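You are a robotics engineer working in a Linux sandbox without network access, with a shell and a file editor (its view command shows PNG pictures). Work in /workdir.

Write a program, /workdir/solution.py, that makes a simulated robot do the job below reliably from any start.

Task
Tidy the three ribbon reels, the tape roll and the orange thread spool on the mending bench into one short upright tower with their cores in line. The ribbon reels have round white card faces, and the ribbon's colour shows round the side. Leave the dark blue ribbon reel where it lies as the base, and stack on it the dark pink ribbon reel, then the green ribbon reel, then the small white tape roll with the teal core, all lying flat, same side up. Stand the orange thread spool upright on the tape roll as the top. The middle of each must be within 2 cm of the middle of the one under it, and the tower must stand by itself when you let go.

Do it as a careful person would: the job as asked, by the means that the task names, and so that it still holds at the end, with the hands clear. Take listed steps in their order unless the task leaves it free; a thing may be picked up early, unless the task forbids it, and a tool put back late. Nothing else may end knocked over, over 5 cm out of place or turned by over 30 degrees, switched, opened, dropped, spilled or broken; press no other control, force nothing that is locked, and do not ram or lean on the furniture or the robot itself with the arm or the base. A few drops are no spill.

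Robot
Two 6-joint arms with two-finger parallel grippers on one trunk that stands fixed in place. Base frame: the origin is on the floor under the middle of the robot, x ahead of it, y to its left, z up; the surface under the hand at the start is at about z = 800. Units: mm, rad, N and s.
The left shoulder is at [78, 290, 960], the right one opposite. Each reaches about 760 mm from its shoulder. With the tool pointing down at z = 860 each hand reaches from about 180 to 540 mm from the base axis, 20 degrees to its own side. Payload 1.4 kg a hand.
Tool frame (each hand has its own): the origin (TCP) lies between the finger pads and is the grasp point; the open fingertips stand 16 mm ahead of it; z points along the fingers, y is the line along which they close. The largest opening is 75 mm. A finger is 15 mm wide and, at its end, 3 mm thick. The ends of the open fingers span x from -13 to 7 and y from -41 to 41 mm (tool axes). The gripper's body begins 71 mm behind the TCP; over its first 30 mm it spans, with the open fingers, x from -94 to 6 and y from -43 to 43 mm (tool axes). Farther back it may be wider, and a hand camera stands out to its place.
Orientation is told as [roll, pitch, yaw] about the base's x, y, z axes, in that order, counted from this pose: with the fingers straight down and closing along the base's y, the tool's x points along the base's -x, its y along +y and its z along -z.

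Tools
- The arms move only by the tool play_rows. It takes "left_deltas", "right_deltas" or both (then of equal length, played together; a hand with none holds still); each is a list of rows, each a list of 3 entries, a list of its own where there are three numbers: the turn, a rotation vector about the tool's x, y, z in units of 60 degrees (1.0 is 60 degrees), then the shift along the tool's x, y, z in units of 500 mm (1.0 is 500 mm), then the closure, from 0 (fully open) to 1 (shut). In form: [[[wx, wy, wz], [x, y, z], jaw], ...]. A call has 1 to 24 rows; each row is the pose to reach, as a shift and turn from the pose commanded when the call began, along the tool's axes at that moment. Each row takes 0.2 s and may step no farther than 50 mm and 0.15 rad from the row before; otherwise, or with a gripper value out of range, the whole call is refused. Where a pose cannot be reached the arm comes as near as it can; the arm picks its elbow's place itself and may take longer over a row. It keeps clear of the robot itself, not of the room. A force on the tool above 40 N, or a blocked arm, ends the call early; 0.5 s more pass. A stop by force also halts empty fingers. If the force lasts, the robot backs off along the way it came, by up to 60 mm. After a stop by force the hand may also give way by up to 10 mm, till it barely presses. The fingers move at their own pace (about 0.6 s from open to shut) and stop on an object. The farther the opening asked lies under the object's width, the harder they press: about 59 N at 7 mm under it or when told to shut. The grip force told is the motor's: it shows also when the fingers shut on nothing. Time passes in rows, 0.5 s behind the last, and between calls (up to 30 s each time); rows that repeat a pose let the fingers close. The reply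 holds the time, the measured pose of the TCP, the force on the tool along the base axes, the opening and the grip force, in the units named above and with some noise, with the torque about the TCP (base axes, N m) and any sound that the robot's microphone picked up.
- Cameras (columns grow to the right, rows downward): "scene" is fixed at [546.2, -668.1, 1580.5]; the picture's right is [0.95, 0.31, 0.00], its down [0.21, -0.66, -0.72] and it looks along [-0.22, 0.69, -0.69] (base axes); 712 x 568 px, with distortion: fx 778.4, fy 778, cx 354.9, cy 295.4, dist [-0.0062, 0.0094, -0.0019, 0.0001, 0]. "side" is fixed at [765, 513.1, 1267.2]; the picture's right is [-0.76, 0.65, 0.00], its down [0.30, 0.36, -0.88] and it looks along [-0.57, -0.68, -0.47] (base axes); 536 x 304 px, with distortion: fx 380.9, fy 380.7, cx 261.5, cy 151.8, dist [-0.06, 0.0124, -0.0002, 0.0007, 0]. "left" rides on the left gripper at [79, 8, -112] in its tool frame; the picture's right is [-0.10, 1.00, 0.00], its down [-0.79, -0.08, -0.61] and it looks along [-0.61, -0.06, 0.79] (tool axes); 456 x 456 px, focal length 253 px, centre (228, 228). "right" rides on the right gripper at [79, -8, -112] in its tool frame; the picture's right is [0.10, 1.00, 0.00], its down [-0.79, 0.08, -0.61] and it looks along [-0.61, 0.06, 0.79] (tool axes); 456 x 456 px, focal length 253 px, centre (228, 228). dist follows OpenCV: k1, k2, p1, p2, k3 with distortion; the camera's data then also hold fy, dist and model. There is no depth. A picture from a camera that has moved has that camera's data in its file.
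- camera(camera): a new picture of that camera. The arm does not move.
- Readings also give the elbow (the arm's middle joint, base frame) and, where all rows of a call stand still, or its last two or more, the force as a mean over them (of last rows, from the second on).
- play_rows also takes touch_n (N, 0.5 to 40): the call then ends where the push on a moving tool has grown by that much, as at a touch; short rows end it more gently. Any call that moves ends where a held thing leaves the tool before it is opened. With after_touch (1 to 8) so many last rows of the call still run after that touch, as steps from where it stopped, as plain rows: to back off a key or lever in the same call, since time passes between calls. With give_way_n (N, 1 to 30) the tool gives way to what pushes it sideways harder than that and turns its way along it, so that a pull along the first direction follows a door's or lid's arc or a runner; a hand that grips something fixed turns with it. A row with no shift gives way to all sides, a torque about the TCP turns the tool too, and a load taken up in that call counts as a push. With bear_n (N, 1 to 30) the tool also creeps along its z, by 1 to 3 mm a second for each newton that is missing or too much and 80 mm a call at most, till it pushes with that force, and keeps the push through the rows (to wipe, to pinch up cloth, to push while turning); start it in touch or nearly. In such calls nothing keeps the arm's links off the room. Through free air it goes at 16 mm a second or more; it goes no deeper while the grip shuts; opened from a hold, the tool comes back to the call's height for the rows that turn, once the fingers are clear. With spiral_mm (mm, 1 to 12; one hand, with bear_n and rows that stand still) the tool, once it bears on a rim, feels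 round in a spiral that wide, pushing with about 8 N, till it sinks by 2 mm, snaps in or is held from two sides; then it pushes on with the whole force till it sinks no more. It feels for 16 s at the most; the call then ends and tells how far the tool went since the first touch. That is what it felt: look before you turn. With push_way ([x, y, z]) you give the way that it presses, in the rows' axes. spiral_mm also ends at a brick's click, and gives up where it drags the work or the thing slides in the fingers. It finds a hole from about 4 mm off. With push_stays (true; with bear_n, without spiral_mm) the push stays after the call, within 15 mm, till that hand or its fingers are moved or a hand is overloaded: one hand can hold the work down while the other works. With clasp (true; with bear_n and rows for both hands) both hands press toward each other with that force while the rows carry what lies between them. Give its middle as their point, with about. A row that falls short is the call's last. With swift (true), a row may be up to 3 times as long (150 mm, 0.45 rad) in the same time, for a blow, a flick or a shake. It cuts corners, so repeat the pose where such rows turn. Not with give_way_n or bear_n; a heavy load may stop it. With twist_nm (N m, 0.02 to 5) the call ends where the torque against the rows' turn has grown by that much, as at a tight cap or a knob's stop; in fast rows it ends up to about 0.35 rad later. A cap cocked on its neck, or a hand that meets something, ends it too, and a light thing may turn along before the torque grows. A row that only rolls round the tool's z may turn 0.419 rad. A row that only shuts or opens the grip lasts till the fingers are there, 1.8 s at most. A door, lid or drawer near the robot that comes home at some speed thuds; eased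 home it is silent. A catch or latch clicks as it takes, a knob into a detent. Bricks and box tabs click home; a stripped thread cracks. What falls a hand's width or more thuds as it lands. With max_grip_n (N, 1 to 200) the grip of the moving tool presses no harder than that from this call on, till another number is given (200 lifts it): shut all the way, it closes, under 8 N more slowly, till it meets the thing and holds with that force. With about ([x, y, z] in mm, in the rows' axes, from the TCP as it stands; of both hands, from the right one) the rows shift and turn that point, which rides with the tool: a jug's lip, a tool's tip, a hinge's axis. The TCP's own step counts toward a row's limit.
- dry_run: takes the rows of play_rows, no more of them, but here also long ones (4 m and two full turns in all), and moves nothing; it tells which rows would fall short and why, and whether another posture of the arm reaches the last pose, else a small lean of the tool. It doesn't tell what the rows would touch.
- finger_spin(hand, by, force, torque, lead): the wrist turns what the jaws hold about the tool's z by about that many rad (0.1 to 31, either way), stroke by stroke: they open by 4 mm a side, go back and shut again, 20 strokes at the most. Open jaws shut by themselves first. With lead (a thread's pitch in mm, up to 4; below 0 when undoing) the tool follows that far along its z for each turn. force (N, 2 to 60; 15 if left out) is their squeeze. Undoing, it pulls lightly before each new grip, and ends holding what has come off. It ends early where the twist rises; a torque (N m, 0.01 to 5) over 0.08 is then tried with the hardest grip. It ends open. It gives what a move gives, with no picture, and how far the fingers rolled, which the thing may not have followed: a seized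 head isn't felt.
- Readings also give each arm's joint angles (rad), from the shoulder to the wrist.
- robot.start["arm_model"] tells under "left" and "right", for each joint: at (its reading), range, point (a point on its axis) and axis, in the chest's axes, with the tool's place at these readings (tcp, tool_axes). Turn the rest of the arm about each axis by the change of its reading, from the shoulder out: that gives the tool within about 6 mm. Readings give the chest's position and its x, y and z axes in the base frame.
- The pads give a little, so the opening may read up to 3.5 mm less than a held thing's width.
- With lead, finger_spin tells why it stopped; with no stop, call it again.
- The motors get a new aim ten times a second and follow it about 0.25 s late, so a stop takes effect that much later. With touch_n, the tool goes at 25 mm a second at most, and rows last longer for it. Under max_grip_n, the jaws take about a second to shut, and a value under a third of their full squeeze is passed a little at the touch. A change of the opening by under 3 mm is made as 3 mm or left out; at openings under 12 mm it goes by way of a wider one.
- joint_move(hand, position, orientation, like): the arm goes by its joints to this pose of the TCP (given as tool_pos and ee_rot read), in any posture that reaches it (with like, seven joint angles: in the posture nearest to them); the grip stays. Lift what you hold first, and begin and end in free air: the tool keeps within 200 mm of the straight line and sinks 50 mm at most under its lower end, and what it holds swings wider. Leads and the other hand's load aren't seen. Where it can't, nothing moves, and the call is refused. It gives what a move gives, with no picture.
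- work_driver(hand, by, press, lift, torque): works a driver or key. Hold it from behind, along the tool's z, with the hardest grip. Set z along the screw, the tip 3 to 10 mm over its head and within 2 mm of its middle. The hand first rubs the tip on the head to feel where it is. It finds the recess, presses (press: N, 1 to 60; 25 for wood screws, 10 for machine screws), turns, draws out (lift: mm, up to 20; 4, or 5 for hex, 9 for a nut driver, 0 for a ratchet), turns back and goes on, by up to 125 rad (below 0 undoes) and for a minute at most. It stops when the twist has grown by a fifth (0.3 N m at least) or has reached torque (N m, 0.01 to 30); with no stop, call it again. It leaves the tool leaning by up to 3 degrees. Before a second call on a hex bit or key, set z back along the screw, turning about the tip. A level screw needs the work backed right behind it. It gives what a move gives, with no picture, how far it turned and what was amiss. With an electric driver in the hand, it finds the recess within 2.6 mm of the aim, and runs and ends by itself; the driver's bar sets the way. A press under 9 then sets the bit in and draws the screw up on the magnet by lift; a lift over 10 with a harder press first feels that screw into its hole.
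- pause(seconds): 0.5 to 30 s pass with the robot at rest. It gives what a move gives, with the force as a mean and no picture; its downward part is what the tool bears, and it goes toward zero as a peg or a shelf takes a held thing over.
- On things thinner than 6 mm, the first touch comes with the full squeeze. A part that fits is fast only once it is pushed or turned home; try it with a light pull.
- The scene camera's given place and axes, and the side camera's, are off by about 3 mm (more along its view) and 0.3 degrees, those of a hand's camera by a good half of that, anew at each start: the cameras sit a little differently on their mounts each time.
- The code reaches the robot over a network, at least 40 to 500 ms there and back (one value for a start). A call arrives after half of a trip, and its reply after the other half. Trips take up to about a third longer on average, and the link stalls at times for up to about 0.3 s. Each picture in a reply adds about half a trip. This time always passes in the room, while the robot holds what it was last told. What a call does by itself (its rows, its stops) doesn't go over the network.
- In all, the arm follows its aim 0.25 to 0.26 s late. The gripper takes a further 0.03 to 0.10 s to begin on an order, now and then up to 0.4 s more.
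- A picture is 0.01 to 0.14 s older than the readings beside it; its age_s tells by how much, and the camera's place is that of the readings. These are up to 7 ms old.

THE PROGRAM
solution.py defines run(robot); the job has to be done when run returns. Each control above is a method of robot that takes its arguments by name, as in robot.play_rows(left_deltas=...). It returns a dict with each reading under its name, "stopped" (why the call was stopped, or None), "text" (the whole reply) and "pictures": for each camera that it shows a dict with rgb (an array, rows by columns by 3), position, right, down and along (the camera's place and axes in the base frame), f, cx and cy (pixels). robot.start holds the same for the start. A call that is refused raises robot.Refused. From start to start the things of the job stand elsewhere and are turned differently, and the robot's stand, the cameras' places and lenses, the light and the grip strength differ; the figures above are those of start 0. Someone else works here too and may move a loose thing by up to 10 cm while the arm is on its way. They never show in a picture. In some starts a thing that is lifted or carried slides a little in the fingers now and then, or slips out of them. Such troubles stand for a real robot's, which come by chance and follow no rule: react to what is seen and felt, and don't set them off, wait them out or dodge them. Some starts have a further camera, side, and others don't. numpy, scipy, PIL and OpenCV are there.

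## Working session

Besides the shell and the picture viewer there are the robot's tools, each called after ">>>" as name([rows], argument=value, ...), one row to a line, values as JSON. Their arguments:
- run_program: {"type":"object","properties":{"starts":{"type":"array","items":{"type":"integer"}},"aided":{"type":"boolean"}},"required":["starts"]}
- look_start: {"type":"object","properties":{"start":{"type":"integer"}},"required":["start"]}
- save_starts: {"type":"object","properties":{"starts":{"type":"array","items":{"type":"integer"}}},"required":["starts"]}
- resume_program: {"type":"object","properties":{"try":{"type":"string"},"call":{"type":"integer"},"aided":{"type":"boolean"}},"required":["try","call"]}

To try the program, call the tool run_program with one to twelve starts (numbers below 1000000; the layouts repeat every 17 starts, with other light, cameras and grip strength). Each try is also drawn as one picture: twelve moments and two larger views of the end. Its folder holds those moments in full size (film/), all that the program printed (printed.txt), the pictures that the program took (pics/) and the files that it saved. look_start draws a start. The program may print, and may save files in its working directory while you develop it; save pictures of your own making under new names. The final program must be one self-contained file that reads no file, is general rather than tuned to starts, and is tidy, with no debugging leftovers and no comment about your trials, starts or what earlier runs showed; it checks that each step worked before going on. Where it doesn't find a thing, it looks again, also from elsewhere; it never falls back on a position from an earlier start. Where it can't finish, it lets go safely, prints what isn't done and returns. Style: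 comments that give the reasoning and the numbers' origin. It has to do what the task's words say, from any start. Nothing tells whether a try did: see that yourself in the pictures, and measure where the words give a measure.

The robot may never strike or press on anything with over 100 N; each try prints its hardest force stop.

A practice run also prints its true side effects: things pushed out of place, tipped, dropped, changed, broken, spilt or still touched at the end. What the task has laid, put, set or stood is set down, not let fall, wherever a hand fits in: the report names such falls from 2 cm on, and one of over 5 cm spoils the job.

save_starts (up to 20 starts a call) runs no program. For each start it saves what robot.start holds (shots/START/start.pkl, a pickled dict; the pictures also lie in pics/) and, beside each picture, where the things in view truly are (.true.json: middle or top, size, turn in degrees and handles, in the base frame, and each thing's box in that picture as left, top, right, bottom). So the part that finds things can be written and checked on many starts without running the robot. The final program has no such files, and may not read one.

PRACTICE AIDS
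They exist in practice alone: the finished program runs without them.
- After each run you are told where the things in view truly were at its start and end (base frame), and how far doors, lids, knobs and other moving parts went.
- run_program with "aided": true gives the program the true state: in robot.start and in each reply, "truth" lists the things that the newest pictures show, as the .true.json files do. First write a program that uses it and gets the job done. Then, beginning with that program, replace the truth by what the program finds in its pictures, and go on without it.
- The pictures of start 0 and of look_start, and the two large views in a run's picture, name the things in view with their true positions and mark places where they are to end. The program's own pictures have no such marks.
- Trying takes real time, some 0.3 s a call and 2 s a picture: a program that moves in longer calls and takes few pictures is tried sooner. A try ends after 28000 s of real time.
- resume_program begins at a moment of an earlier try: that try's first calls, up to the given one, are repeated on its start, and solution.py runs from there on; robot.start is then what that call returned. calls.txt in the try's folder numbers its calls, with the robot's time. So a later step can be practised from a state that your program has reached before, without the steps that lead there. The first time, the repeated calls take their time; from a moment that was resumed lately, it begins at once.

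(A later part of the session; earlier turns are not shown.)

>>> run_program(starts=[9,13,12,1,3,4], aided=true)

```text
start 9: the program ran to its end; ended at 162 s after 121 calls; force stops 0; side effects: none; picture: runs/007_start9/film.png
truly, at the start (base frame, mm): ribbon reel middle [356.0, -114.0, 812.0], turned -119.0 degrees; ribbon reel middle [517.0, 123.0, 812.0], turned 173.0 degrees; ribbon reel middle [385.0, 182.0, 812.0], turned -43.0 degrees; surgical tape roll middle [606.0, 140.0, 806.0], turned -177.0 degrees; thread spool middle [540.0, 41.0, 825.0], turned -137.0 degrees; sewing speed dial middle [672.0, -95.0, 1010.0], turned to 60.0 degrees (shut 0.0, open 120.0); sewing start button middle [695.0, 190.0, 970.0], slid to -0.0 (shut 0.0, open 3.0); empty bobbin middle [600.0, -210.0, 806.0], turned 90.0 degrees; sewing machine power switch middle [671.0, -95.0, 882.0], turned to -0.0 degrees (shut 0.0, open 36.0); cloth patch middle [606.0, 353.0, 801.0], its own corners [[670.0, 284.0, 801.0], [672.0, 412.0, 802.0], [546.0, 420.0, 803.0], [543.0, 292.0, 802.0]], 100% lying open; leather tag middle [580.0, -290.0, 802.0], turned 87.0 degrees; wound bobbin middle [692.0, 190.0, 852.0], turned 90.0 degrees
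truly, at the end (base frame, mm): ribbon reel middle [513.0, 126.0, 836.0], turned -91.0 degrees; ribbon reel middle [517.0, 123.0, 812.0], turned 173.0 degrees; ribbon reel middle [511.0, 126.0, 860.0], turned -45.0 degrees; surgical tape roll middle [511.0, 126.0, 878.0], turned 159.0 degrees; thread spool middle [508.0, 132.0, 910.0], turned -126.0 degrees; cloth patch middle [606.0, 353.0, 801.0], its own corners [[670.0, 284.0, 801.0], [672.0, 412.0, 802.0], [546.0, 420.0, 803.0], [543.0, 292.0, 802.0]], 100% lying open; leather tag middle [580.0, -290.0, 802.0], turned 87.0 degrees; notions chest top left drawer middle [470.0, -478.0, 634.0], slid to 0.0 (shut 0.0, open 384.0); eyelet press plunger middle [680.0, -390.0, 984.0], slid to -0.0 (shut 0.0, open 29.0); empty bobbin middle [600.0, -210.0, 806.0], turned 90.0 degrees; leather tag middle [665.0, -290.0, 802.0], turned 96.0 degrees
truly, parts that move: sewing speed dial turns from 0 (shut) to 120 (open) degrees: 60 at the start, 60 to 60 on the way, 60 at the end; sewing start button slides from 0 (shut) to 3 (open) mm: -0 at the start, -0 to -0 on the way, -0 at the end; sewing machine power switch turns from 0 (shut) to 36 (open) degrees: -0 at the start, -0 to -0 on the way, -0 at the end; eyelet press plunger slides from 0 (shut) to 29 (open) mm: -0 at the start, -0 to -0 on the way, -0 at the end; presser foot slides from 0 (shut) to 26 (open) mm: 0.1 at the start, 0.1 to 0.1 on the way, 0.1 at the end; bobbin winder turns from 0 (shut) to 360 (open) degrees: 0 at the start, 0 to 0 on the way, 0 at the end; sewing machine handwheel turns from 0 (shut) to 360 (open) degrees: 0 at the start, 0 to 0 on the way, 0 at the end; bobbin winder lever turns from 0 (shut) to 36 (open) degrees: -0 at the start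, -0 to -0 on the way, -0 at the end
 ': [515, 126, 824], 'green': [513, 126, 848], 'tape ': [512, 130, 872], 'spool': [508, 131, 885]} []
The tower stands.

start 13: the program ran to its end; ended at 189 s after 110 calls; force stops 0; side effects: none; picture: runs/007_start13/film.png
truly, at the start (base frame, mm): ribbon reel middle [537.0, -41.0, 812.0], turned -145.0 degrees; ribbon reel middle [641.0, 12.0, 812.0], turned -74.0 degrees; ribbon reel middle [438.0, 113.0, 812.0], turned 175.0 degrees; surgical tape roll middle [629.0, 94.0, 806.0], turned 173.0 degrees; thread spool middle [668.0, -109.0, 825.0], turned 162.0 degrees; sewing speed dial middle [722.0, -145.0, 1010.0], turned to 60.0 degrees (shut 0.0, open 120.0); empty bobbin middle [650.0, -260.0, 806.0], turned 90.0 degrees; sewing machine power switch middle [720.0, -145.0, 882.0], turned to -0.0 degrees (shut 0.0, open 36.0); leather tag middle [630.0, -340.0, 802.0], turned 87.0 degrees
truly, at the end (base frame, mm): ribbon reel middle [639.0, 11.0, 836.0], turned -146.0 degrees; ribbon reel middle [642.0, 13.0, 812.0], turned -74.0 degrees; ribbon reel middle [635.0, 9.0, 860.0], turned 156.0 degrees; surgical tape roll middle [635.0, 11.0, 878.0], turned -174.0 degrees; thread spool middle [631.0, 13.0, 910.0], turned -168.0 degrees; leather tag middle [630.0, -340.0, 802.0], turned 87.0 degrees; mending chest top right drawer middle [520.0, 528.0, 634.0], slid to 0.0 (shut 0.0, open 384.0); notions chest top left drawer middle [520.0, -529.0, 634.0], slid to 0.0 (shut 0.0, open 384.0); empty bobbin middle [650.0, -260.0, 806.0], turned 90.0 degrees; eyelet press plunger middle [730.0, -440.0, 984.0], slid to -0.0 (shut 0.0, open 29.0)
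truly, parts that move: sewing speed dial turns from 0 (shut) to 120 (open) degrees: 60 at the start, 60 to 60 on the way, 60 at the end; sewing machine power switch turns from 0 (shut) to 36 (open) degrees: -0 at the start, -0 to -0 on the way, -0 at the end; mending chest top right drawer slides from 0 (shut) to 384 (open) mm: 0 at the start, 0 to 0 on the way, 0 at the end; sewing start button slides from 0 (shut) to 3 (open) mm: -0 at the start, -0 to -0 on the way, -0 at the end; sewing machine handwheel turns from 0 (shut) to 360 (open) degrees: 0 at the start, 0 to 0 on the way, 0 at the end; presser foot slides from 0 (shut) to 26 (open) mm: 0.1 at the start, 0.1 to 0.1 on the way, 0.1 at the end; bobbin winder turns from 0 (shut) to 360 (open) degrees: 0 at the start, 0 to 0 on the way, 0 at the end; bobbin winder lever turns from 0 (shut) to 36 (open) degrees: -0 at the start, -0 to -0 on the way, -0 at the end
pink ': [641, 11, 824], 'green': [640, 10, 848], 'tape ': [636, 14, 872], 'spool': [635, 13, 885]} []
The tower stands.

start 12: the program ran to its end; ended at 160 s after 102 calls; force stops 0; side effects: none; picture: runs/007_start12/film.png
truly, at the start (base frame, mm): ribbon reel middle [473.0, -102.0, 812.0], turned -61.0 degrees; ribbon reel middle [644.0, 38.0, 812.0], turned 87.0 degrees; ribbon reel middle [457.0, 182.0, 812.0], turned 24.0 degrees; surgical tape roll middle [706.0, 221.0, 806.0], turned -131.0 degrees; thread spool middle [625.0, -36.0, 825.0], turned -155.0 degrees
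truly, at the end (base frame, mm): ribbon reel middle [643.0, 39.0, 836.0], turned -42.0 degrees; ribbon reel middle [644.0, 38.0, 812.0], turned 87.0 degrees; ribbon reel middle [639.0, 40.0, 860.0], turned 16.0 degrees; surgical tape roll middle [641.0, 38.0, 878.0], turned -159.0 degrees; thread spool middle [637.0, 40.0, 910.0], turned -159.0 degrees; notions chest top left drawer middle [570.0, -479.0, 634.0], slid to 0.0 (shut 0.0, open 384.0)
truly, parts that move: notions chest top left drawer slides from 0 (shut) to 384 (open) mm: 0 at the start, 0 to 0 on the way, 0 at the end; sewing machine power switch turns from 0 (shut) to 36 (open) degrees: -0 at the start, -0 to -0 on the way, -0 at the end; sewing speed dial turns from 0 (shut) to 120 (open) degrees: 60 at the start, 60 to 60 on the way, 60 at the end; sewing machine handwheel turns from 0 (shut) to 360 (open) degrees: 0 at the start, 0 to 0 on the way, 0 at the end; sewing start button slides from 0 (shut) to 3 (open) mm: -0 at the start, -0 to -0 on the way, -0 at the end; bobbin winder lever turns from 0 (shut) to 36 (open) degrees: -0 at the start, -0 to -0 on the way, -0 at the end; eyelet press plunger slides from 0 (shut) to 29 (open) mm: -0 at the start, -0 to -0 on the way, -0 at the end; presser foot slides from 0 (shut) to 26 (open) mm: 0.1 at the start, 0.1 to 0.1 on the way, 0.1 at the end
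pink ': [639, 40, 824], 'green': [638, 41, 848], 'tape ': [636, 39, 872], 'spool': [638, 38, 885]} []
The tower stands.

start 1: the program ran to its end; ended at 251 s after 133 calls; force stops 0; side effects: none; picture: runs/007_start1/film.png
truly, at the start (base frame, mm): ribbon reel middle [417.0, -60.0, 812.0], turned -178.0 degrees; ribbon reel middle [526.0, -7.0, 812.0], turned -34.0 degrees; ribbon reel middle [430.0, 237.0, 812.0], turned 155.0 degrees; surgical tape roll middle [550.0, 154.0, 806.0], turned -13.0 degrees; thread spool middle [692.0, -112.0, 825.0], turned -136.0 degrees
truly, at the end (base frame, mm): ribbon reel middle [525.0, -8.0, 836.0], turned 179.0 degrees; ribbon reel middle [526.0, -7.0, 812.0], turned -34.0 degrees; ribbon reel middle [524.0, -8.0, 860.0], turned 130.0 degrees; surgical tape roll middle [523.0, -8.0, 878.0], turned -30.0 degrees; thread spool middle [522.0, -10.0, 910.0], turned -123.0 degrees; tailor chalk middle [643.0, 429.0, 803.0], turned 110.0 degrees
truly, parts that move: sewing machine power switch turns from 0 (shut) to 36 (open) degrees: -0 at the start, -0 to -0 on the way, -0 at the end; sewing speed dial turns from 0 (shut) to 120 (open) degrees: 60 at the start, 60 to 60 on the way, 60 at the end; sewing start button slides from 0 (shut) to 3 (open) mm: -0 at the start, -0 to -0 on the way, -0 at the end; presser foot slides from 0 (shut) to 26 (open) mm: 0.1 at the start, 0.1 to 0.1 on the way, 0.1 at the end; mending chest top right drawer slides from 0 (shut) to 384 (open) mm: 0 at the start, 0 to 0 on the way, 0 at the end; eyelet press plunger slides from 0 (shut) to 29 (open) mm: -0 at the start, -0 to -0 on the way, -0 at the end; sewing machine handwheel turns from 0 (shut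) to 360 (open) degrees: 0 at the start, 0 to 0 on the way, 0 at the end; bobbin winder lever turns from 0 (shut) to 36 (open) degrees: -0 at the start, -0 to -0 on the way, -0 at the end
pink ': [522, -5, 824], 'green': [523, -6, 848], 'tape ': [521, -6, 872], 'spool': [520, -9, 885]} []
The tower stands.

start 3: the program ran to its end; ended at 228 s after 118 calls; force stops 0; side effects: none; picture: runs/007_start3/film.png
truly, at the start (base frame, mm): ribbon reel middle [478.0, -200.0, 812.0], turned -176.0 degrees; ribbon reel middle [572.0, -49.0, 812.0], turned 157.0 degrees; ribbon reel middle [404.0, 167.0, 812.0], turned -64.0 degrees; surgical tape roll middle [646.0, 143.0, 806.0], turned -111.0 degrees; thread spool middle [594.0, -191.0, 825.0], turned -143.0 degrees
truly, at the end (base frame, mm): ribbon reel middle [568.0, -50.0, 836.0], turned -153.0 degrees; ribbon reel middle [573.0, -48.0, 812.0], turned 157.0 degrees; ribbon reel middle [570.0, -50.0, 860.0], turned -91.0 degrees; surgical tape roll middle [575.0, -53.0, 878.0], turned -140.0 degrees; thread spool middle [574.0, -57.0, 910.0], turned -129.0 degrees; leather tag middle [630.0, -340.0, 802.0], turned 87.0 degrees; notions chest top left drawer middle [520.0, -528.0, 634.0], slid to 0.0 (shut 0.0, open 384.0); cloth patch middle [656.0, 303.0, 801.0], its own corners [[720.0, 234.0, 801.0], [723.0, 362.0, 802.0], [596.0, 370.0, 803.0], [593.0, 242.0, 802.0]], 100% lying open; empty bobbin middle [650.0, -260.0, 806.0], turned 90.0 degrees; eyelet press plunger middle [730.0, -440.0, 984.0], slid to -0.0 (shut 0.0, open 29.0)
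truly, parts that move: mending chest top right drawer slides from 0 (shut) to 384 (open) mm: 0 at the start, 0 to 0 on the way, 0 at the end; sewing machine power switch turns from 0 (shut) to 36 (open) degrees: -0 at the start, -0 to -0 on the way, -0 at the end; sewing speed dial turns from 0 (shut) to 120 (open) degrees: 60 at the start, 60 to 60 on the way, 60 at the end; eyelet press plunger slides from 0 (shut) to 29 (open) mm: -0 at the start, -0 to -0 on the way, -0 at the end; sewing machine handwheel turns from 0 (shut) to 360 (open) degrees: 0 at the start, 0 to 0 on the way, 0 at the end; bobbin winder lever turns from 0 (shut) to 36 (open) degrees: -0 at the start, -0 to -0 on the way, -0 at the end; notions chest top left drawer slides from 0 (shut) to 384 (open) mm: 0 at the start, 0 to 0 on the way, 0 at the end; sewing start button slides from 0 (shut) to 3 (open) mm: -0 at the start, -0 to -0 on the way, -0 at the end
 ': [572, -54, 824], 'green': [574, -52, 848], 'tape ': [579, -56, 872], 'spool': [576, -55, 885]} []
The tower stands.

start 4: the program ran to its end; ended at 169 s after 98 calls; force stops 0; side effects: none; picture: runs/007_start4/film.png
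truly, at the start (base frame, mm): ribbon reel middle [329.0, -105.0, 812.0], turned -136.0 degrees; ribbon reel middle [458.0, 48.0, 812.0], turned -177.0 degrees; ribbon reel middle [463.0, 258.0, 812.0], turned -133.0 degrees; surgical tape roll middle [557.0, 199.0, 806.0], turned 94.0 degrees; thread spool middle [454.0, -145.0, 825.0], turned -150.0 degrees; sewing start button middle [695.0, 140.0, 970.0], slid to -0.0 (shut 0.0, open 3.0); cloth patch middle [606.0, 303.0, 801.0], its own corners [[670.0, 234.0, 801.0], [673.0, 362.0, 802.0], [546.0, 370.0, 803.0], [543.0, 242.0, 802.0]], 100% lying open; sewing speed dial middle [672.0, -145.0, 1010.0], turned to 60.0 degrees (shut 0.0, open 120.0); empty bobbin middle [600.0, -260.0, 806.0], turned 90.0 degrees; sewing machine power switch middle [671.0, -145.0, 882.0], turned to -0.0 degrees (shut 0.0, open 36.0)
truly, at the end (base frame, mm): ribbon reel middle [457.0, 49.0, 836.0], turned -111.0 degrees; ribbon reel middle [458.0, 48.0, 812.0], turned -177.0 degrees; ribbon reel middle [454.0, 50.0, 860.0], turned -160.0 degrees; surgical tape roll middle [452.0, 49.0, 878.0], turned 73.0 degrees; thread spool middle [450.0, 51.0, 910.0], turned -131.0 degrees; leather tag middle [580.0, -340.0, 802.0], turned 87.0 degrees; cloth patch middle [606.0, 303.0, 801.0], its own corners [[670.0, 234.0, 801.0], [673.0, 362.0, 802.0], [546.0, 370.0, 803.0], [543.0, 242.0, 802.0]], 100% lying open; eyelet press plunger middle [680.0, -440.0, 984.0], slid to -0.0 (shut 0.0, open 29.0); notions chest top left drawer middle [470.0, -528.0, 634.0], slid to 0.0 (shut 0.0, open 384.0); empty bobbin middle [600.0, -260.0, 806.0], turned 90.0 degrees; tailor chalk middle [647.0, 429.0, 803.0], turned 110.0 degrees; leather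 tag middle [665.0, -340.0, 802.0], turned 96.0 degrees; empty bobbin middle [650.0, -260.0, 806.0], turned 90.0 degrees
truly, parts that move: sewing start button slides from 0 (shut) to 3 (open) mm: -0 at the start, -0 to -0 on the way, -0 at the end; sewing speed dial turns from 0 (shut) to 120 (open) degrees: 60 at the start, 60 to 60 on the way, 60 at the end; sewing machine power switch turns from 0 (shut) to 36 (open) degrees: -0 at the start, -0 to -0 on the way, -0 at the end; eyelet press plunger slides from 0 (shut) to 29 (open) mm: -0 at the start, -0 to -0 on the way, -0 at the end; bobbin winder turns from 0 (shut) to 360 (open) degrees: 0 at the start, 0 to 0 on the way, 0 at the end; presser foot slides from 0 (shut) to 26 (open) mm: 0.1 at the start, 0.1 to 0.1 on the way, 0.1 at the end; mending chest second right drawer slides from 0 (shut) to 384 (open) mm: 0 at the start, 0 to 0 on the way, 0 at the end; bobbin winder lever turns from 0 (shut) to 36 (open) degrees: -0 at the start, -0 to -0 on the way, -0 at the end
pink ': [456, 54, 824], 'green': [453, 54, 848], 'tape ': [450, 55, 872], 'spool': [451, 52, 885]} []
The tower stands.
```

```bash
cd /workdir && cat > st.py <<'E'
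import sys,re,glob,numpy as np
for f in sorted(sum([glob.glob(f'runs/{a}*/out.txt') for a in sys.argv[1:]],[])):
    T=open(f).read().split('\n'); num=lambda s:[float(x) for x in re.findall(r'-?\d+\.?\d*',s)]
    see=[num(l.split('sup')[1]) for l in T if l.startswith('  see')]
    me=[num(l.split('sup')[1]) for l in T if l.startswith('  measure')]
    he=[num(l.split('sup')[1]) for l in T if l.startswith('  held')]
    dn=np.array([num(l)[2] for l in T if l.startswith('   down')] or [0])
    print(f.split('/')[1],'see',len(see),'minsup',min([s[0] for s in see] or [0]),'mincount',min([s[1] for s in see] or [0]),'| meas',min([s[0] for s in me] or [0]),min([s[1] for s in me] or [0]),'| held',min([h[1] for h in he] or [0]),'| down',dn.min(),dn.max(),'|',T[-2][:40])
    for i,l in enumerate(T):
        if any(k in l for k in('Setback','STOP','SOUND','CRASH','lookout','hidden')) or (l.startswith('  held') and num(l.split('sup')[1])[0]!=num(l.split('sup')[1])[1]): print('     ',i,l[:150])
E
python st.py 007
```

```text
007_start1 see 31 minsup 14.0 mincount 12.0 | meas 74.0 45.0 | held 67.0 | down -2.4 0.1 | The tower stands.
      6 Setback: the pink reel is not where it was
      41   held off [ 1.2  1.2 -0.7] lean [-0.  -0.1  0. ] sup 70 91 51 w 63.4
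      115 Setback: the spool is not where it was
007_start12 see 23 minsup 75.0 mincount 55.0 | meas 77.0 40.0 | held 66.0 | down -0.4 1.9 | The tower stands.
007_start13 see 23 minsup 71.0 mincount 60.0 | meas 79.0 44.0 | held 66.0 | down -0.7 6.9 | The tower stands.
      76   held off [-1.6  1.2 -2.1] lean [-0.1 -0.1  0. ] sup 32 98 62 w 41.0
007_start3 see 27 minsup 75.0 mincount 46.0 | meas 81.0 43.0 | held 67.0 | down -2.1 4.9 | The tower stands.
007_start4 see 21 minsup 74.0 mincount 31.0 | meas 92.0 23.0 | held 74.0 | down -0.4 0.9 | The tower stands.
007_start9 see 26 minsup 77.0 mincount 34.0 | meas 90.0 24.0 | held 73.0 | down -1.4 2.5 | The tower stands.
```

```bash
cd /workdir && ls && wc -l p*.py && cat build.sh devwrap.py && cat p0_head.py p1_vision.py
```

```text
build.sh
cal.py
dev.py
devwrap.py
dump.py
exp1.py
exp2.py
fing.py
fits.pkl
kin.py
lib.py
o2.pkl
old_p3.txt
old_p4.txt
old_p5.txt
p0_head.py
p1_vision.py
p2_arm.py
p3_world.py
p4_plan.py
p5_task.py
pics
reach.py
runs
shots
solution.py
st.py
start0
t1.py
t2.py
t3.py
t4.py
t5.py
t6.py
t7.py
t8.py
t9.py
v1.py
v2.py
viz
   17 p0_head.py
  365 p1_vision.py
  278 p2_arm.py
  248 p3_world.py
  214 p4_plan.py
  335 p5_task.py
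 1457 total
#!/bin/bash
# lib.py: all parts, for offline tests;  solution.py: the parts plus whatever is named
cat p0_head.py p1_vision.py p2_*.py p3_*.py p4_*.py p5_*.py 2>/dev/null > lib.py
cat lib.py "$@" > solution.py


import pickle, traceback
_run = run
def run(robot):
    log = [('start', None, robot.start)]
    recs = []
    nm = lambda s: 'REEL' if s is REEL else 'TAPE' if s is TAPE else 'SPOOL'
    pk = lambda b: (nm(b.shape), b.foot.copy(), b.axis.copy())
    G = globals()
    if '_hv' not in G: G['_hv'] = HandView.__init__; G['_loc'] = locate
    def hv(s, picture, *a):
        _hv(s, picture, *a); s.rec = (len(log) - 1, [np.copy(x) for x in a])
    HandView.__init__ = hv
    def loc(view, body, others, *a):
        r = _loc(view, body, others, *a)
        if view.by_hand: recs.append((view.rec, pk(body), [pk(o) for o in others], a, pk(r.body), r.support, r.count))
        return r
    G['locate'] = loc
    last = [None]
    class W:
        start = robot.start; Refused = robot.Refused
        def __getattr__(s, n):
            def f(**k):
                r = getattr(robot, n)(**k); log.append((n, k, r))
                if r.get('stopped'): print('   STOP', len(log) - 1, r['stopped'])
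                if 'sound' in r.get('text', '') or 'heard' in r.get('text', ''): print('   SOUND', len(log) - 1, [l for l in r['text'].split('\n') if 'sound' in l or 'heard' in l])
                if n == 'camera':
                    t = [(t['centre'], t.get('tilt')) for t in r.get('truth', []) if t['name'] in ('ribbon reel', 'surgical tape roll', 'thread spool') and (t['foot_top_z'][0] > 801 or t.get('tilt'))]
                    print('      #%d' % (len(log) - 1), k['camera'], [x for x in t if x not in (last[0] or [])]); last[0] = t
                return r
            return f
    import io, contextlib
    buf = io.StringIO()
    try:
        with contextlib.redirect_stdout(buf):
            try: _run(W())
            except Exception: print('CRASH', traceback.format_exc())
    finally:
        open('out.txt', 'w').write(buf.getvalue())
        pickle.dump(log, open('log.pkl', 'wb')); pickle.dump(recs, open('recs.pkl', 'wb'))
        print(buf.getvalue()[-120:])
"""Stack three ribbon reels, a tape roll and a thread spool into one tower.

The fixed cameras say roughly where each thing is. The arms read their own pose
some millimetres and several degrees wrong, while a reel leaves the open fingers
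only 4 mm a side, so every grip and every set-down is steered by the hand's own
camera: the known outline of the thing is fitted to the picture, which gives its
place and the true vertical as seen from the fingers. Units: mm, rad, N.
"""
from collections import namedtuple
from contextlib import contextmanager
from functools import partial
from itertools import chain, permutations, product

import cv2
import numpy as np
from scipy.spatial.transform import Rotation

BENCH_Z = 800.0
UP = np.array([0.0, 0.0, 1.0])

# ---------------------------------------------------------------- geometry

def unit(v):
    return v / np.linalg.norm(v)


def turn(vector):
    return Rotation.from_rotvec(vector).as_matrix()


def turn_vector(matrix):
    return Rotation.from_matrix(matrix).as_rotvec()


def swing(a, b):
    """Rotation vector of the shortest turn from direction a to direction b."""
    normal = np.cross(a, b)
    sine = np.linalg.norm(normal)
    return normal * np.arctan2(sine, a @ b) / sine if sine > 1e-9 else np.zeros(3)


def apart(a, b):
    """Distance as seen from above."""
    return float(np.hypot(a[0] - b[0], a[1] - b[1]))


def steps_to(start, goal, step, angle, least=1):
    """Poses from start (left out) to goal, at most step mm and angle rad apart."""
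    shift, rotation = goal[0] - start[0], turn_vector(goal[1] @ start[1].T)
    count = max(int(max(np.linalg.norm(shift) / step, np.linalg.norm(rotation) / angle)) + 1, least)
    return [(start[0] + shift * part, turn(rotation * part) @ start[1]) for part in np.arange(1, count + 1) / count]


def angle_between(a, b):
    return np.linalg.norm(turn_vector(a @ b.T))


def ring(count):
    angles = np.arange(count) * 2 * np.pi / count
    return np.stack([np.cos(angles), np.sin(angles), np.zeros(count)], axis=1)


# ---------------------------------------------------------------- the things

# A cue is a mix of red, green and blue, and whether a part has more (+1) or less
# (-1) of it than its surroundings. Wood is poor in blue, so blue marks white card.
WHITE = ((0.0, 0.0, 1.0), 1)
RIBBON = ((0.0, 1.0, 0.0), -1)
TEAL = ((1.0, 0.0, 0.0), -1)
ORANGE = ((1.0, -0.5, -0.5), 1)

# Every thing is a set of coaxial cylinders, measured in close pictures; heights
# count from its underside. A mark is a level circle across which a cue changes,
# given by a radius safely inside it and one safely outside: enough to search by.
Part = namedtuple("Part", "radius low high cue")
Mark = namedtuple("Mark", "level inner outer cue")
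Shape = namedtuple("Shape", "radius height parts marks")
REEL = Shape(34.0, 24.0,
             (Part(33.6, 22.4, 23.6, WHITE), Part(28.4, 2.1, 22.4, RIBBON), Part(33.6, 0.4, 1.5, WHITE)),
             (Mark(24.0, 27.0, 40.0, WHITE),))
TAPE = Shape(21.0, 13.0,
             (Part(20.7, 0.0, 11.6, WHITE), Part(11.55, 12.2, 12.2, TEAL)),
             (Mark(12.0, 6.0, 16.0, TEAL), Mark(12.0, 16.0, 28.0, WHITE)))
SPOOL = Shape(15.0, 50.0,
              (Part(14.2, 46.7, 49.6, WHITE), Part(13.0, 4.6, 46.7, ORANGE), Part(14.8, 1.5, 2.7, WHITE)),
              (Mark(50.0, 9.0, 20.0, WHITE), Mark(18.0, 5.0, 24.0, ORANGE)))

# From the base upward.
SHAPES = {"blue reel": REEL, "pink reel": REEL, "green reel": REEL, "tape roll": TAPE, "spool": SPOOL}
ORDER = list(SHAPES)
REELS = ORDER[:3]

# A thing in space: the middle of its underside and the direction of its core.
Body = namedtuple("Body", "shape foot axis")


def middle(body):
    return body.foot + body.axis * body.shape.height / 2


def top(body):
    return body.foot + body.axis * body.shape.height


def is_upright(body):
    return body.axis[2] > np.cos(np.radians(6))


def extent(body):
    """Radius and half height of an upright cylinder round a body."""
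    upright, lying = abs(body.axis[2]), np.hypot(*body.axis[:2])
    radius, half = body.shape.radius, body.shape.height / 2
    return np.hypot(radius, half * lying), half * upright + radius * lying


def hull(shape):
    return Part(shape.radius, 0.0, shape.height, None)


def outline(body, part, eye):
    """Points on a part's outline as seen from eye, and the outline's direction there."""
    spokes = ring(int(np.clip(2 * part.radius, 28, 64))) @ turn(swing(UP, body.axis)).T
    rise = (eye - body.foot) @ body.axis
    aside = eye - body.foot - rise * body.axis
    facing = spokes @ aside > part.radius
    points, directions = [], []
    for level, cap_seen in ((part.high, rise > part.high), (part.low, rise < part.low)):
        rim = spokes[facing != cap_seen]
        points.append(body.foot + level * body.axis + part.radius * rim)
        directions.append(np.cross(body.axis, rim))
    distance = np.linalg.norm(aside)
    if distance > part.radius:
        levels = np.arange(part.low + 3, part.high - 2, 3.0)
        for sign in (-1, 1):
            spoke = turn(sign * np.arccos(part.radius / distance) * body.axis) @ aside / distance
            points.append(body.foot + part.radius * spoke + np.outer(levels, body.axis))
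            directions.append(np.tile(body.axis, (len(levels), 1)))
    return np.vstack(points), np.vstack(directions)


def behind(body, part, eye, points, margin):
    """Which points a part, widened by margin, hides from eye."""
    rays = points - eye
    rise, climb = (eye - body.foot) @ body.axis, rays @ body.axis
    aside, drift = eye - body.foot - rise * body.axis, rays - np.outer(climb, body.axis)
    a, b = np.sum(drift ** 2, axis=1) + 1e-9, drift @ aside
    square = b ** 2 - a * (aside @ aside - (part.radius + margin) ** 2)
    root = np.sqrt(np.maximum(square, 0))
    climb = np.where(np.abs(climb) < 1e-9, 1e-9, climb)
    ends = np.sort([(part.low - rise) / climb, (part.high - rise) / climb], axis=0)
    enter = np.maximum(np.maximum((-b - root) / a, ends[0]), 0)
    leave = np.minimum((-b + root) / a, ends[1])
    return (square > 0) & (enter < leave) & (enter < 1 - 1.0 / np.linalg.norm(rays, axis=1))


# ---------------------------------------------------------------- pictures

class View:
    """A picture with its camera."""

    by_hand = False

    def __init__(self, picture, eye=None, axes=None):
        self.rgb = cv2.GaussianBlur(picture["rgb"].astype(np.float32), (0, 0), 0.6)
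        self.eye = np.array(picture["position"], float) if eye is None else eye
        self.axes = (np.column_stack([picture[k] for k in ("right", "down", "along")])
                     if axes is None else axes)
        self.focal = np.array([picture["f"], picture.get("fy", picture["f"])])
        self.centre = np.array([picture["cx"], picture["cy"]])
        self.dist = picture.get("dist", np.zeros(5))
        self.mixes = {}

    def project(self, points):
        local = (points - self.eye) @ self.axes
        x, y = (np.clip(local[..., i] / np.maximum(local[..., 2], 1.0), -2, 2) for i in (0, 1))
        k1, k2, p1, p2, k3 = self.dist
        r2 = x * x + y * y
        gain = 1 + r2 * (k1 + r2 * (k2 + r2 * k3))
        bent = np.stack([x * gain + 2 * p1 * x * y + p2 * (r2 + 2 * x * x),
                         y * gain + p1 * (r2 + 2 * y * y) + 2 * p2 * x * y], axis=-1)
        return bent * self.focal + self.centre

    def shows(self, points, others=()):
        pixels = self.project(points)
        seen = np.all((pixels > 2) & (pixels < np.array(self.rgb.shape[1::-1]) - 3), axis=-1)
        for other in others:
            seen &= ~behind(other, hull(other.shape), self.eye, points, 1.5)
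        return seen

    def sample(self, pixels, cue=None):
        """Colours, or a cue's amount, at an array of pixels (rows by columns by 2)."""
        if cue and cue not in self.mixes:
            # The offset keeps grain in dark places from looking like contrast.
            self.mixes[cue] = np.maximum(self.rgb @ np.float32(cue[0]), 0) + 25
        return cv2.remap(self.mixes[cue] if cue else self.rgb, pixels.astype(np.float32), None,
                         cv2.INTER_LINEAR, borderMode=cv2.BORDER_REPLICATE)

    def scale(self, point):
        """Pixels per millimetre at a point."""
        return self.focal[0] / max((point - self.eye) @ self.axes[:, 2], 1.0)


def edge_offsets(view, pixels, normals, cue, reach, any_change=None):
    """How far along each outward normal the cue's edge lies, and its relative contrast.

    For the points marked in any_change, every change of colour counts as an edge.
    """
    steps = np.arange(-np.ceil(2 * reach) - 3, np.ceil(2 * reach) + 3.5) / 2
    spots = pixels[:, None] + steps[None, :, None] * normals[:, None]
    profile = view.sample(spots, cue)
    fall = cue[1] * (profile[:, :-4] - profile[:, 4:])
    if any_change is not None and any_change.any():
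        colours = view.sample(spots[any_change])
        fall[any_change] = np.abs(colours[:, :-4] - colours[:, 4:]).max(axis=2)
    steps = steps[2:-2]
    peaks = (fall[:, 1:-1] >= fall[:, :-2]) & (fall[:, 1:-1] >= fall[:, 2:])
    nearness = np.exp(-0.5 * (steps[1:-1] / reach) ** 2)
    row = np.arange(len(pixels))
    at = 1 + np.argmax(np.where(peaks, fall[:, 1:-1] * nearness, -1e9), axis=1)
    before, best, after = fall[row, at - 1], fall[row, at], fall[row, at + 1]
    vertex = np.clip((after - before) / np.maximum(4 * best - 2 * before - 2 * after, 1e-6), -1, 1)
    contrast = 2 * best / (profile[row, at] + profile[row, at + 4])
    return steps[at] + vertex / 2, np.where(peaks.any(axis=1), contrast, 0.0)


def edges_of(view, body, others):
    """For each part: its cue, the outline points that the body itself leaves open, their image normals."""
    for part in body.shape.parts:
        points, directions = outline(body, part, view.eye)
        keep = np.ones(len(points), bool)
        for cover in body.shape.parts:
            if cover is not part and cover.high > cover.low:
                keep &= ~behind(body, cover, view.eye, points, 0.7)
        if part.cue is WHITE:
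            # White in front of another thing's white makes no edge to trust. The near rim
            # of a face has its own ribbon or thread behind it, and stays.
            beyond = view.eye + 3 * (points - view.eye)
            backed = behind(body, body.shape.parts[1], view.eye, beyond, 0.0) & (body.shape is not TAPE)
            for other in others:
                keep &= backed | ~(behind(other, hull(other.shape), view.eye, beyond, 1.0)
                                   & ~behind(other, hull(other.shape), view.eye, points, 0.0))
        if keep.any():
            points, pixels = points[keep], view.project(points[keep])
            normals = (view.project(points + 0.2 * directions[keep]) - pixels)[:, ::-1] * [1, -1]
            normals /= np.linalg.norm(normals, axis=1, keepdims=True) + 1e-12
            inside = view.project(body.foot + body.axis * (part.low + part.high) / 2)
            yield part.cue, points, normals * np.sign(np.sum(normals * (pixels - inside), axis=1, keepdims=True))


def match_edges(view, body, others, reach):
    """For the visible outline: points, image normals, offsets to the edges, contrasts."""
    found = []
    sight = view.eye - body.foot
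    sight = sight - body.axis * (sight @ body.axis)
    for cue, points, normals in edges_of(view, body, others):
        seen = view.shows(points, others)
        if seen.any():
            points, normals = points[seen], normals[seen]
            # From a hand's low camera a face's far rim may lie against anything, also against
            # the sewing machine, which is brighter than the card.
            far = ((points - body.foot) @ sight < 0) & (cue is WHITE and view.by_hand)
            found.append((points, normals, *edge_offsets(view, view.project(points), normals, cue, reach, far)))
    return [np.concatenate(column) for column in zip(*found)] if found else None


def pixel_gradients(view, points, normals):
    """How far each point's image moves along its normal per millimetre of shift."""
    local = (points - view.eye) @ view.axes
    inward = -np.sum(normals * local[:, :2], axis=1) / local[:, 2]
    return np.column_stack([normals, inward]) * (view.focal[0] / local[:, 2:]) @ view.axes.T


# support: the share of the visible outline that lies on edges; count: how many points do.
Fit = namedtuple("Fit", "body support count")
MIN_CONTRAST = 0.06


def fit(view, guess, slack, lean, others=(), first_reach=5.0):
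    """Move a body until its outline lies on the picture's edges.

    slack (mm, along x, y, z) and lean (rad) are how far off the guess may well be;
    first_reach (mm) is how far from the guessed outline edges are looked for at first.
    """
    body = guess
    stiffness = 1 / np.r_[np.broadcast_to(slack, 3), lean, lean, lean] ** 2
    widest = max(first_reach * view.scale(middle(guess)), 2.0)
    for reach in np.r_[np.geomspace(widest, 2.0, 6), 2.0, 2.0]:
        edges = match_edges(view, body, others, reach)
        if edges is None:
            return Fit(guess, 0.0, 0)
        points, normals, offsets, contrasts = edges
        gradients = pixel_gradients(view, points, normals)
        slopes = np.hstack([gradients, np.cross(points - middle(body), gradients)])
        gone = np.r_[middle(body) - middle(guess), swing(guess.axis, body.axis)]
        trust = np.clip((contrasts - MIN_CONTRAST) / 0.15, 0, 1)
        step = np.zeros(6)
        for _ in range(4):
            # Edges that belong to something else fade out as their misfit grows.
            misfit = (offsets - slopes @ step) / (0.5 * reach)
            weights = trust / (1 + misfit ** 2) ** 2 / (0.4 * reach) ** 2
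            step = np.linalg.solve(slopes.T * weights @ slopes + np.diag(stiffness),
                                   slopes.T @ (weights * offsets) - stiffness * gone)
        axis = turn(step[3:]) @ body.axis
        body = Body(body.shape, middle(body) + step[:3] - axis * body.shape.height / 2, axis)
    # The rims are polygons, up to 0.6 mm off a circle.
    allowed = max(1.0, 0.8 * view.scale(middle(body)))
    good = (np.abs(offsets - slopes @ step) < allowed) & (contrasts > MIN_CONTRAST)
    return Fit(body, float(good.mean()), int(good.sum()))


def likely_places(view, shape, level, centre, span, count):
    """The places within span (x, y) of centre that look most like an upright shape on level.

    The picture is resampled as seen from above, where each mark is a plain circle.
    """
    cell, rim = 2.0, 21
    xs, ys = (centre[i] + cell * np.arange(-int(span[i] / cell) - rim, int(span[i] / cell) + rim + 1)
              for i in (0, 1))
    score = np.zeros((len(xs) - 2 * rim, len(ys) - 2 * rim), np.float32)
    for mark in shape.marks:
        grid = np.stack(np.meshgrid(xs, ys, [level + mark.level], indexing="ij"), axis=-1)[:, :, 0]
        plan = mark.cue[1] * np.log(view.sample(view.project(grid), mark.cue))
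        plan = cv2.GaussianBlur(plan, (0, 0), 0.7)
        plan[~view.shows(grid.reshape(-1, 3)).reshape(plan.shape)] = np.nan
        for spoke in ring(16):
            (i, j), (k, m) = (rim + np.round(r * spoke[:2] / cell).astype(int)
                              for r in (mark.inner, mark.outer))
            change = (plan[i:i + score.shape[0], j:j + score.shape[1]]
                      - plan[k:k + score.shape[0], m:m + score.shape[1]])
            score += np.nan_to_num(np.tanh(change / 0.3)) / (16 * len(shape.marks))
    score = cv2.GaussianBlur(score, (0, 0), 1.2)
    peaks = np.argwhere((score == cv2.dilate(score, np.ones((11, 11)))) & (score > 0.25))
    peaks = sorted(peaks, key=lambda peak: -score[tuple(peak)])[:count]
    return [np.array([xs[i + rim], ys[j + rim], level]) for i, j in peaks]


def likely_shifts(view, body, others, span, count):
    """Level shifts of a body, up to span, that lay most of its outline on edges."""
    steps = np.arange(-span, span + 1.0, 2.0)
    shifts = np.stack(np.meshgrid(steps, steps, [0.0], indexing="ij"), axis=-1).reshape(-1, 3)
    score = np.zeros(len(shifts), np.float32)
    for cue, points, normals in edges_of(view, body, others):
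        moved = points[::2] + shifts[:, None]
        pixels, step = view.project(moved), 2.0 * normals[::2]
        change = cue[1] * np.log(view.sample(pixels - step, cue) / view.sample(pixels + step, cue))
        seen = view.shows(moved.reshape(-1, 3), others).reshape(change.shape)
        score += np.sum(seen * np.tanh(change / 0.3), axis=1)
    score = cv2.GaussianBlur(score.reshape(len(steps), -1), (0, 0), 0.7)
    peaks = np.flatnonzero(score == cv2.dilate(score, np.ones((5, 5))))
    return shifts[peaks[np.argsort(-score.ravel()[peaks])[:count]]]


def face_colour(view, body, radius, others=()):
    """Median colour of a circle on the top face, or None where it is hidden."""
    points = top(body) - 0.6 * body.axis + radius * ring(24) @ turn(swing(UP, body.axis)).T
    points = points[view.shows(points, others)]
    return np.median(view.sample(view.project(points)[None])[0], axis=0) if len(points) > 3 else None


def side_colours(view, body, others=()):
    """Colours on the visible part of the ribbon or thread, and that part's area in pixels."""
    cap, band = body.shape.parts[:2]
    spokes = ring(48) @ turn(swing(UP, body.axis)).T
    facing = spokes @ unit(view.eye - middle(body))
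    spokes, facing = spokes[facing > 0.6 * facing.max()], facing.max()
    levels = np.arange(band.low + 1.5, band.high, 1.0)
    points = (body.foot + band.radius * spokes[:, None] + np.outer(levels, body.axis)).reshape(-1, 3)
    scale = view.scale(middle(body))
    # Stay a pixel and a half off the face's rim, whose white bleeds into the band.
    points = points[view.shows(points, others) & ~behind(body, cap, view.eye, points, 1.5 / scale)]
    if not len(points):
        return np.zeros((0, 3)), 0.0
    area = len(points) * 2 * np.pi * band.radius / 48 * facing * scale ** 2
    return view.sample(view.project(points)[None])[0], area


def hue(colour, white=1.0):
    """Log ratios red/green and blue/green: free of brightness and, given white, of colour cast."""
    logs = np.log(colour + 10) - np.log(white + 10)
    return logs[..., [0, 2]] - logs[..., [1]]
```

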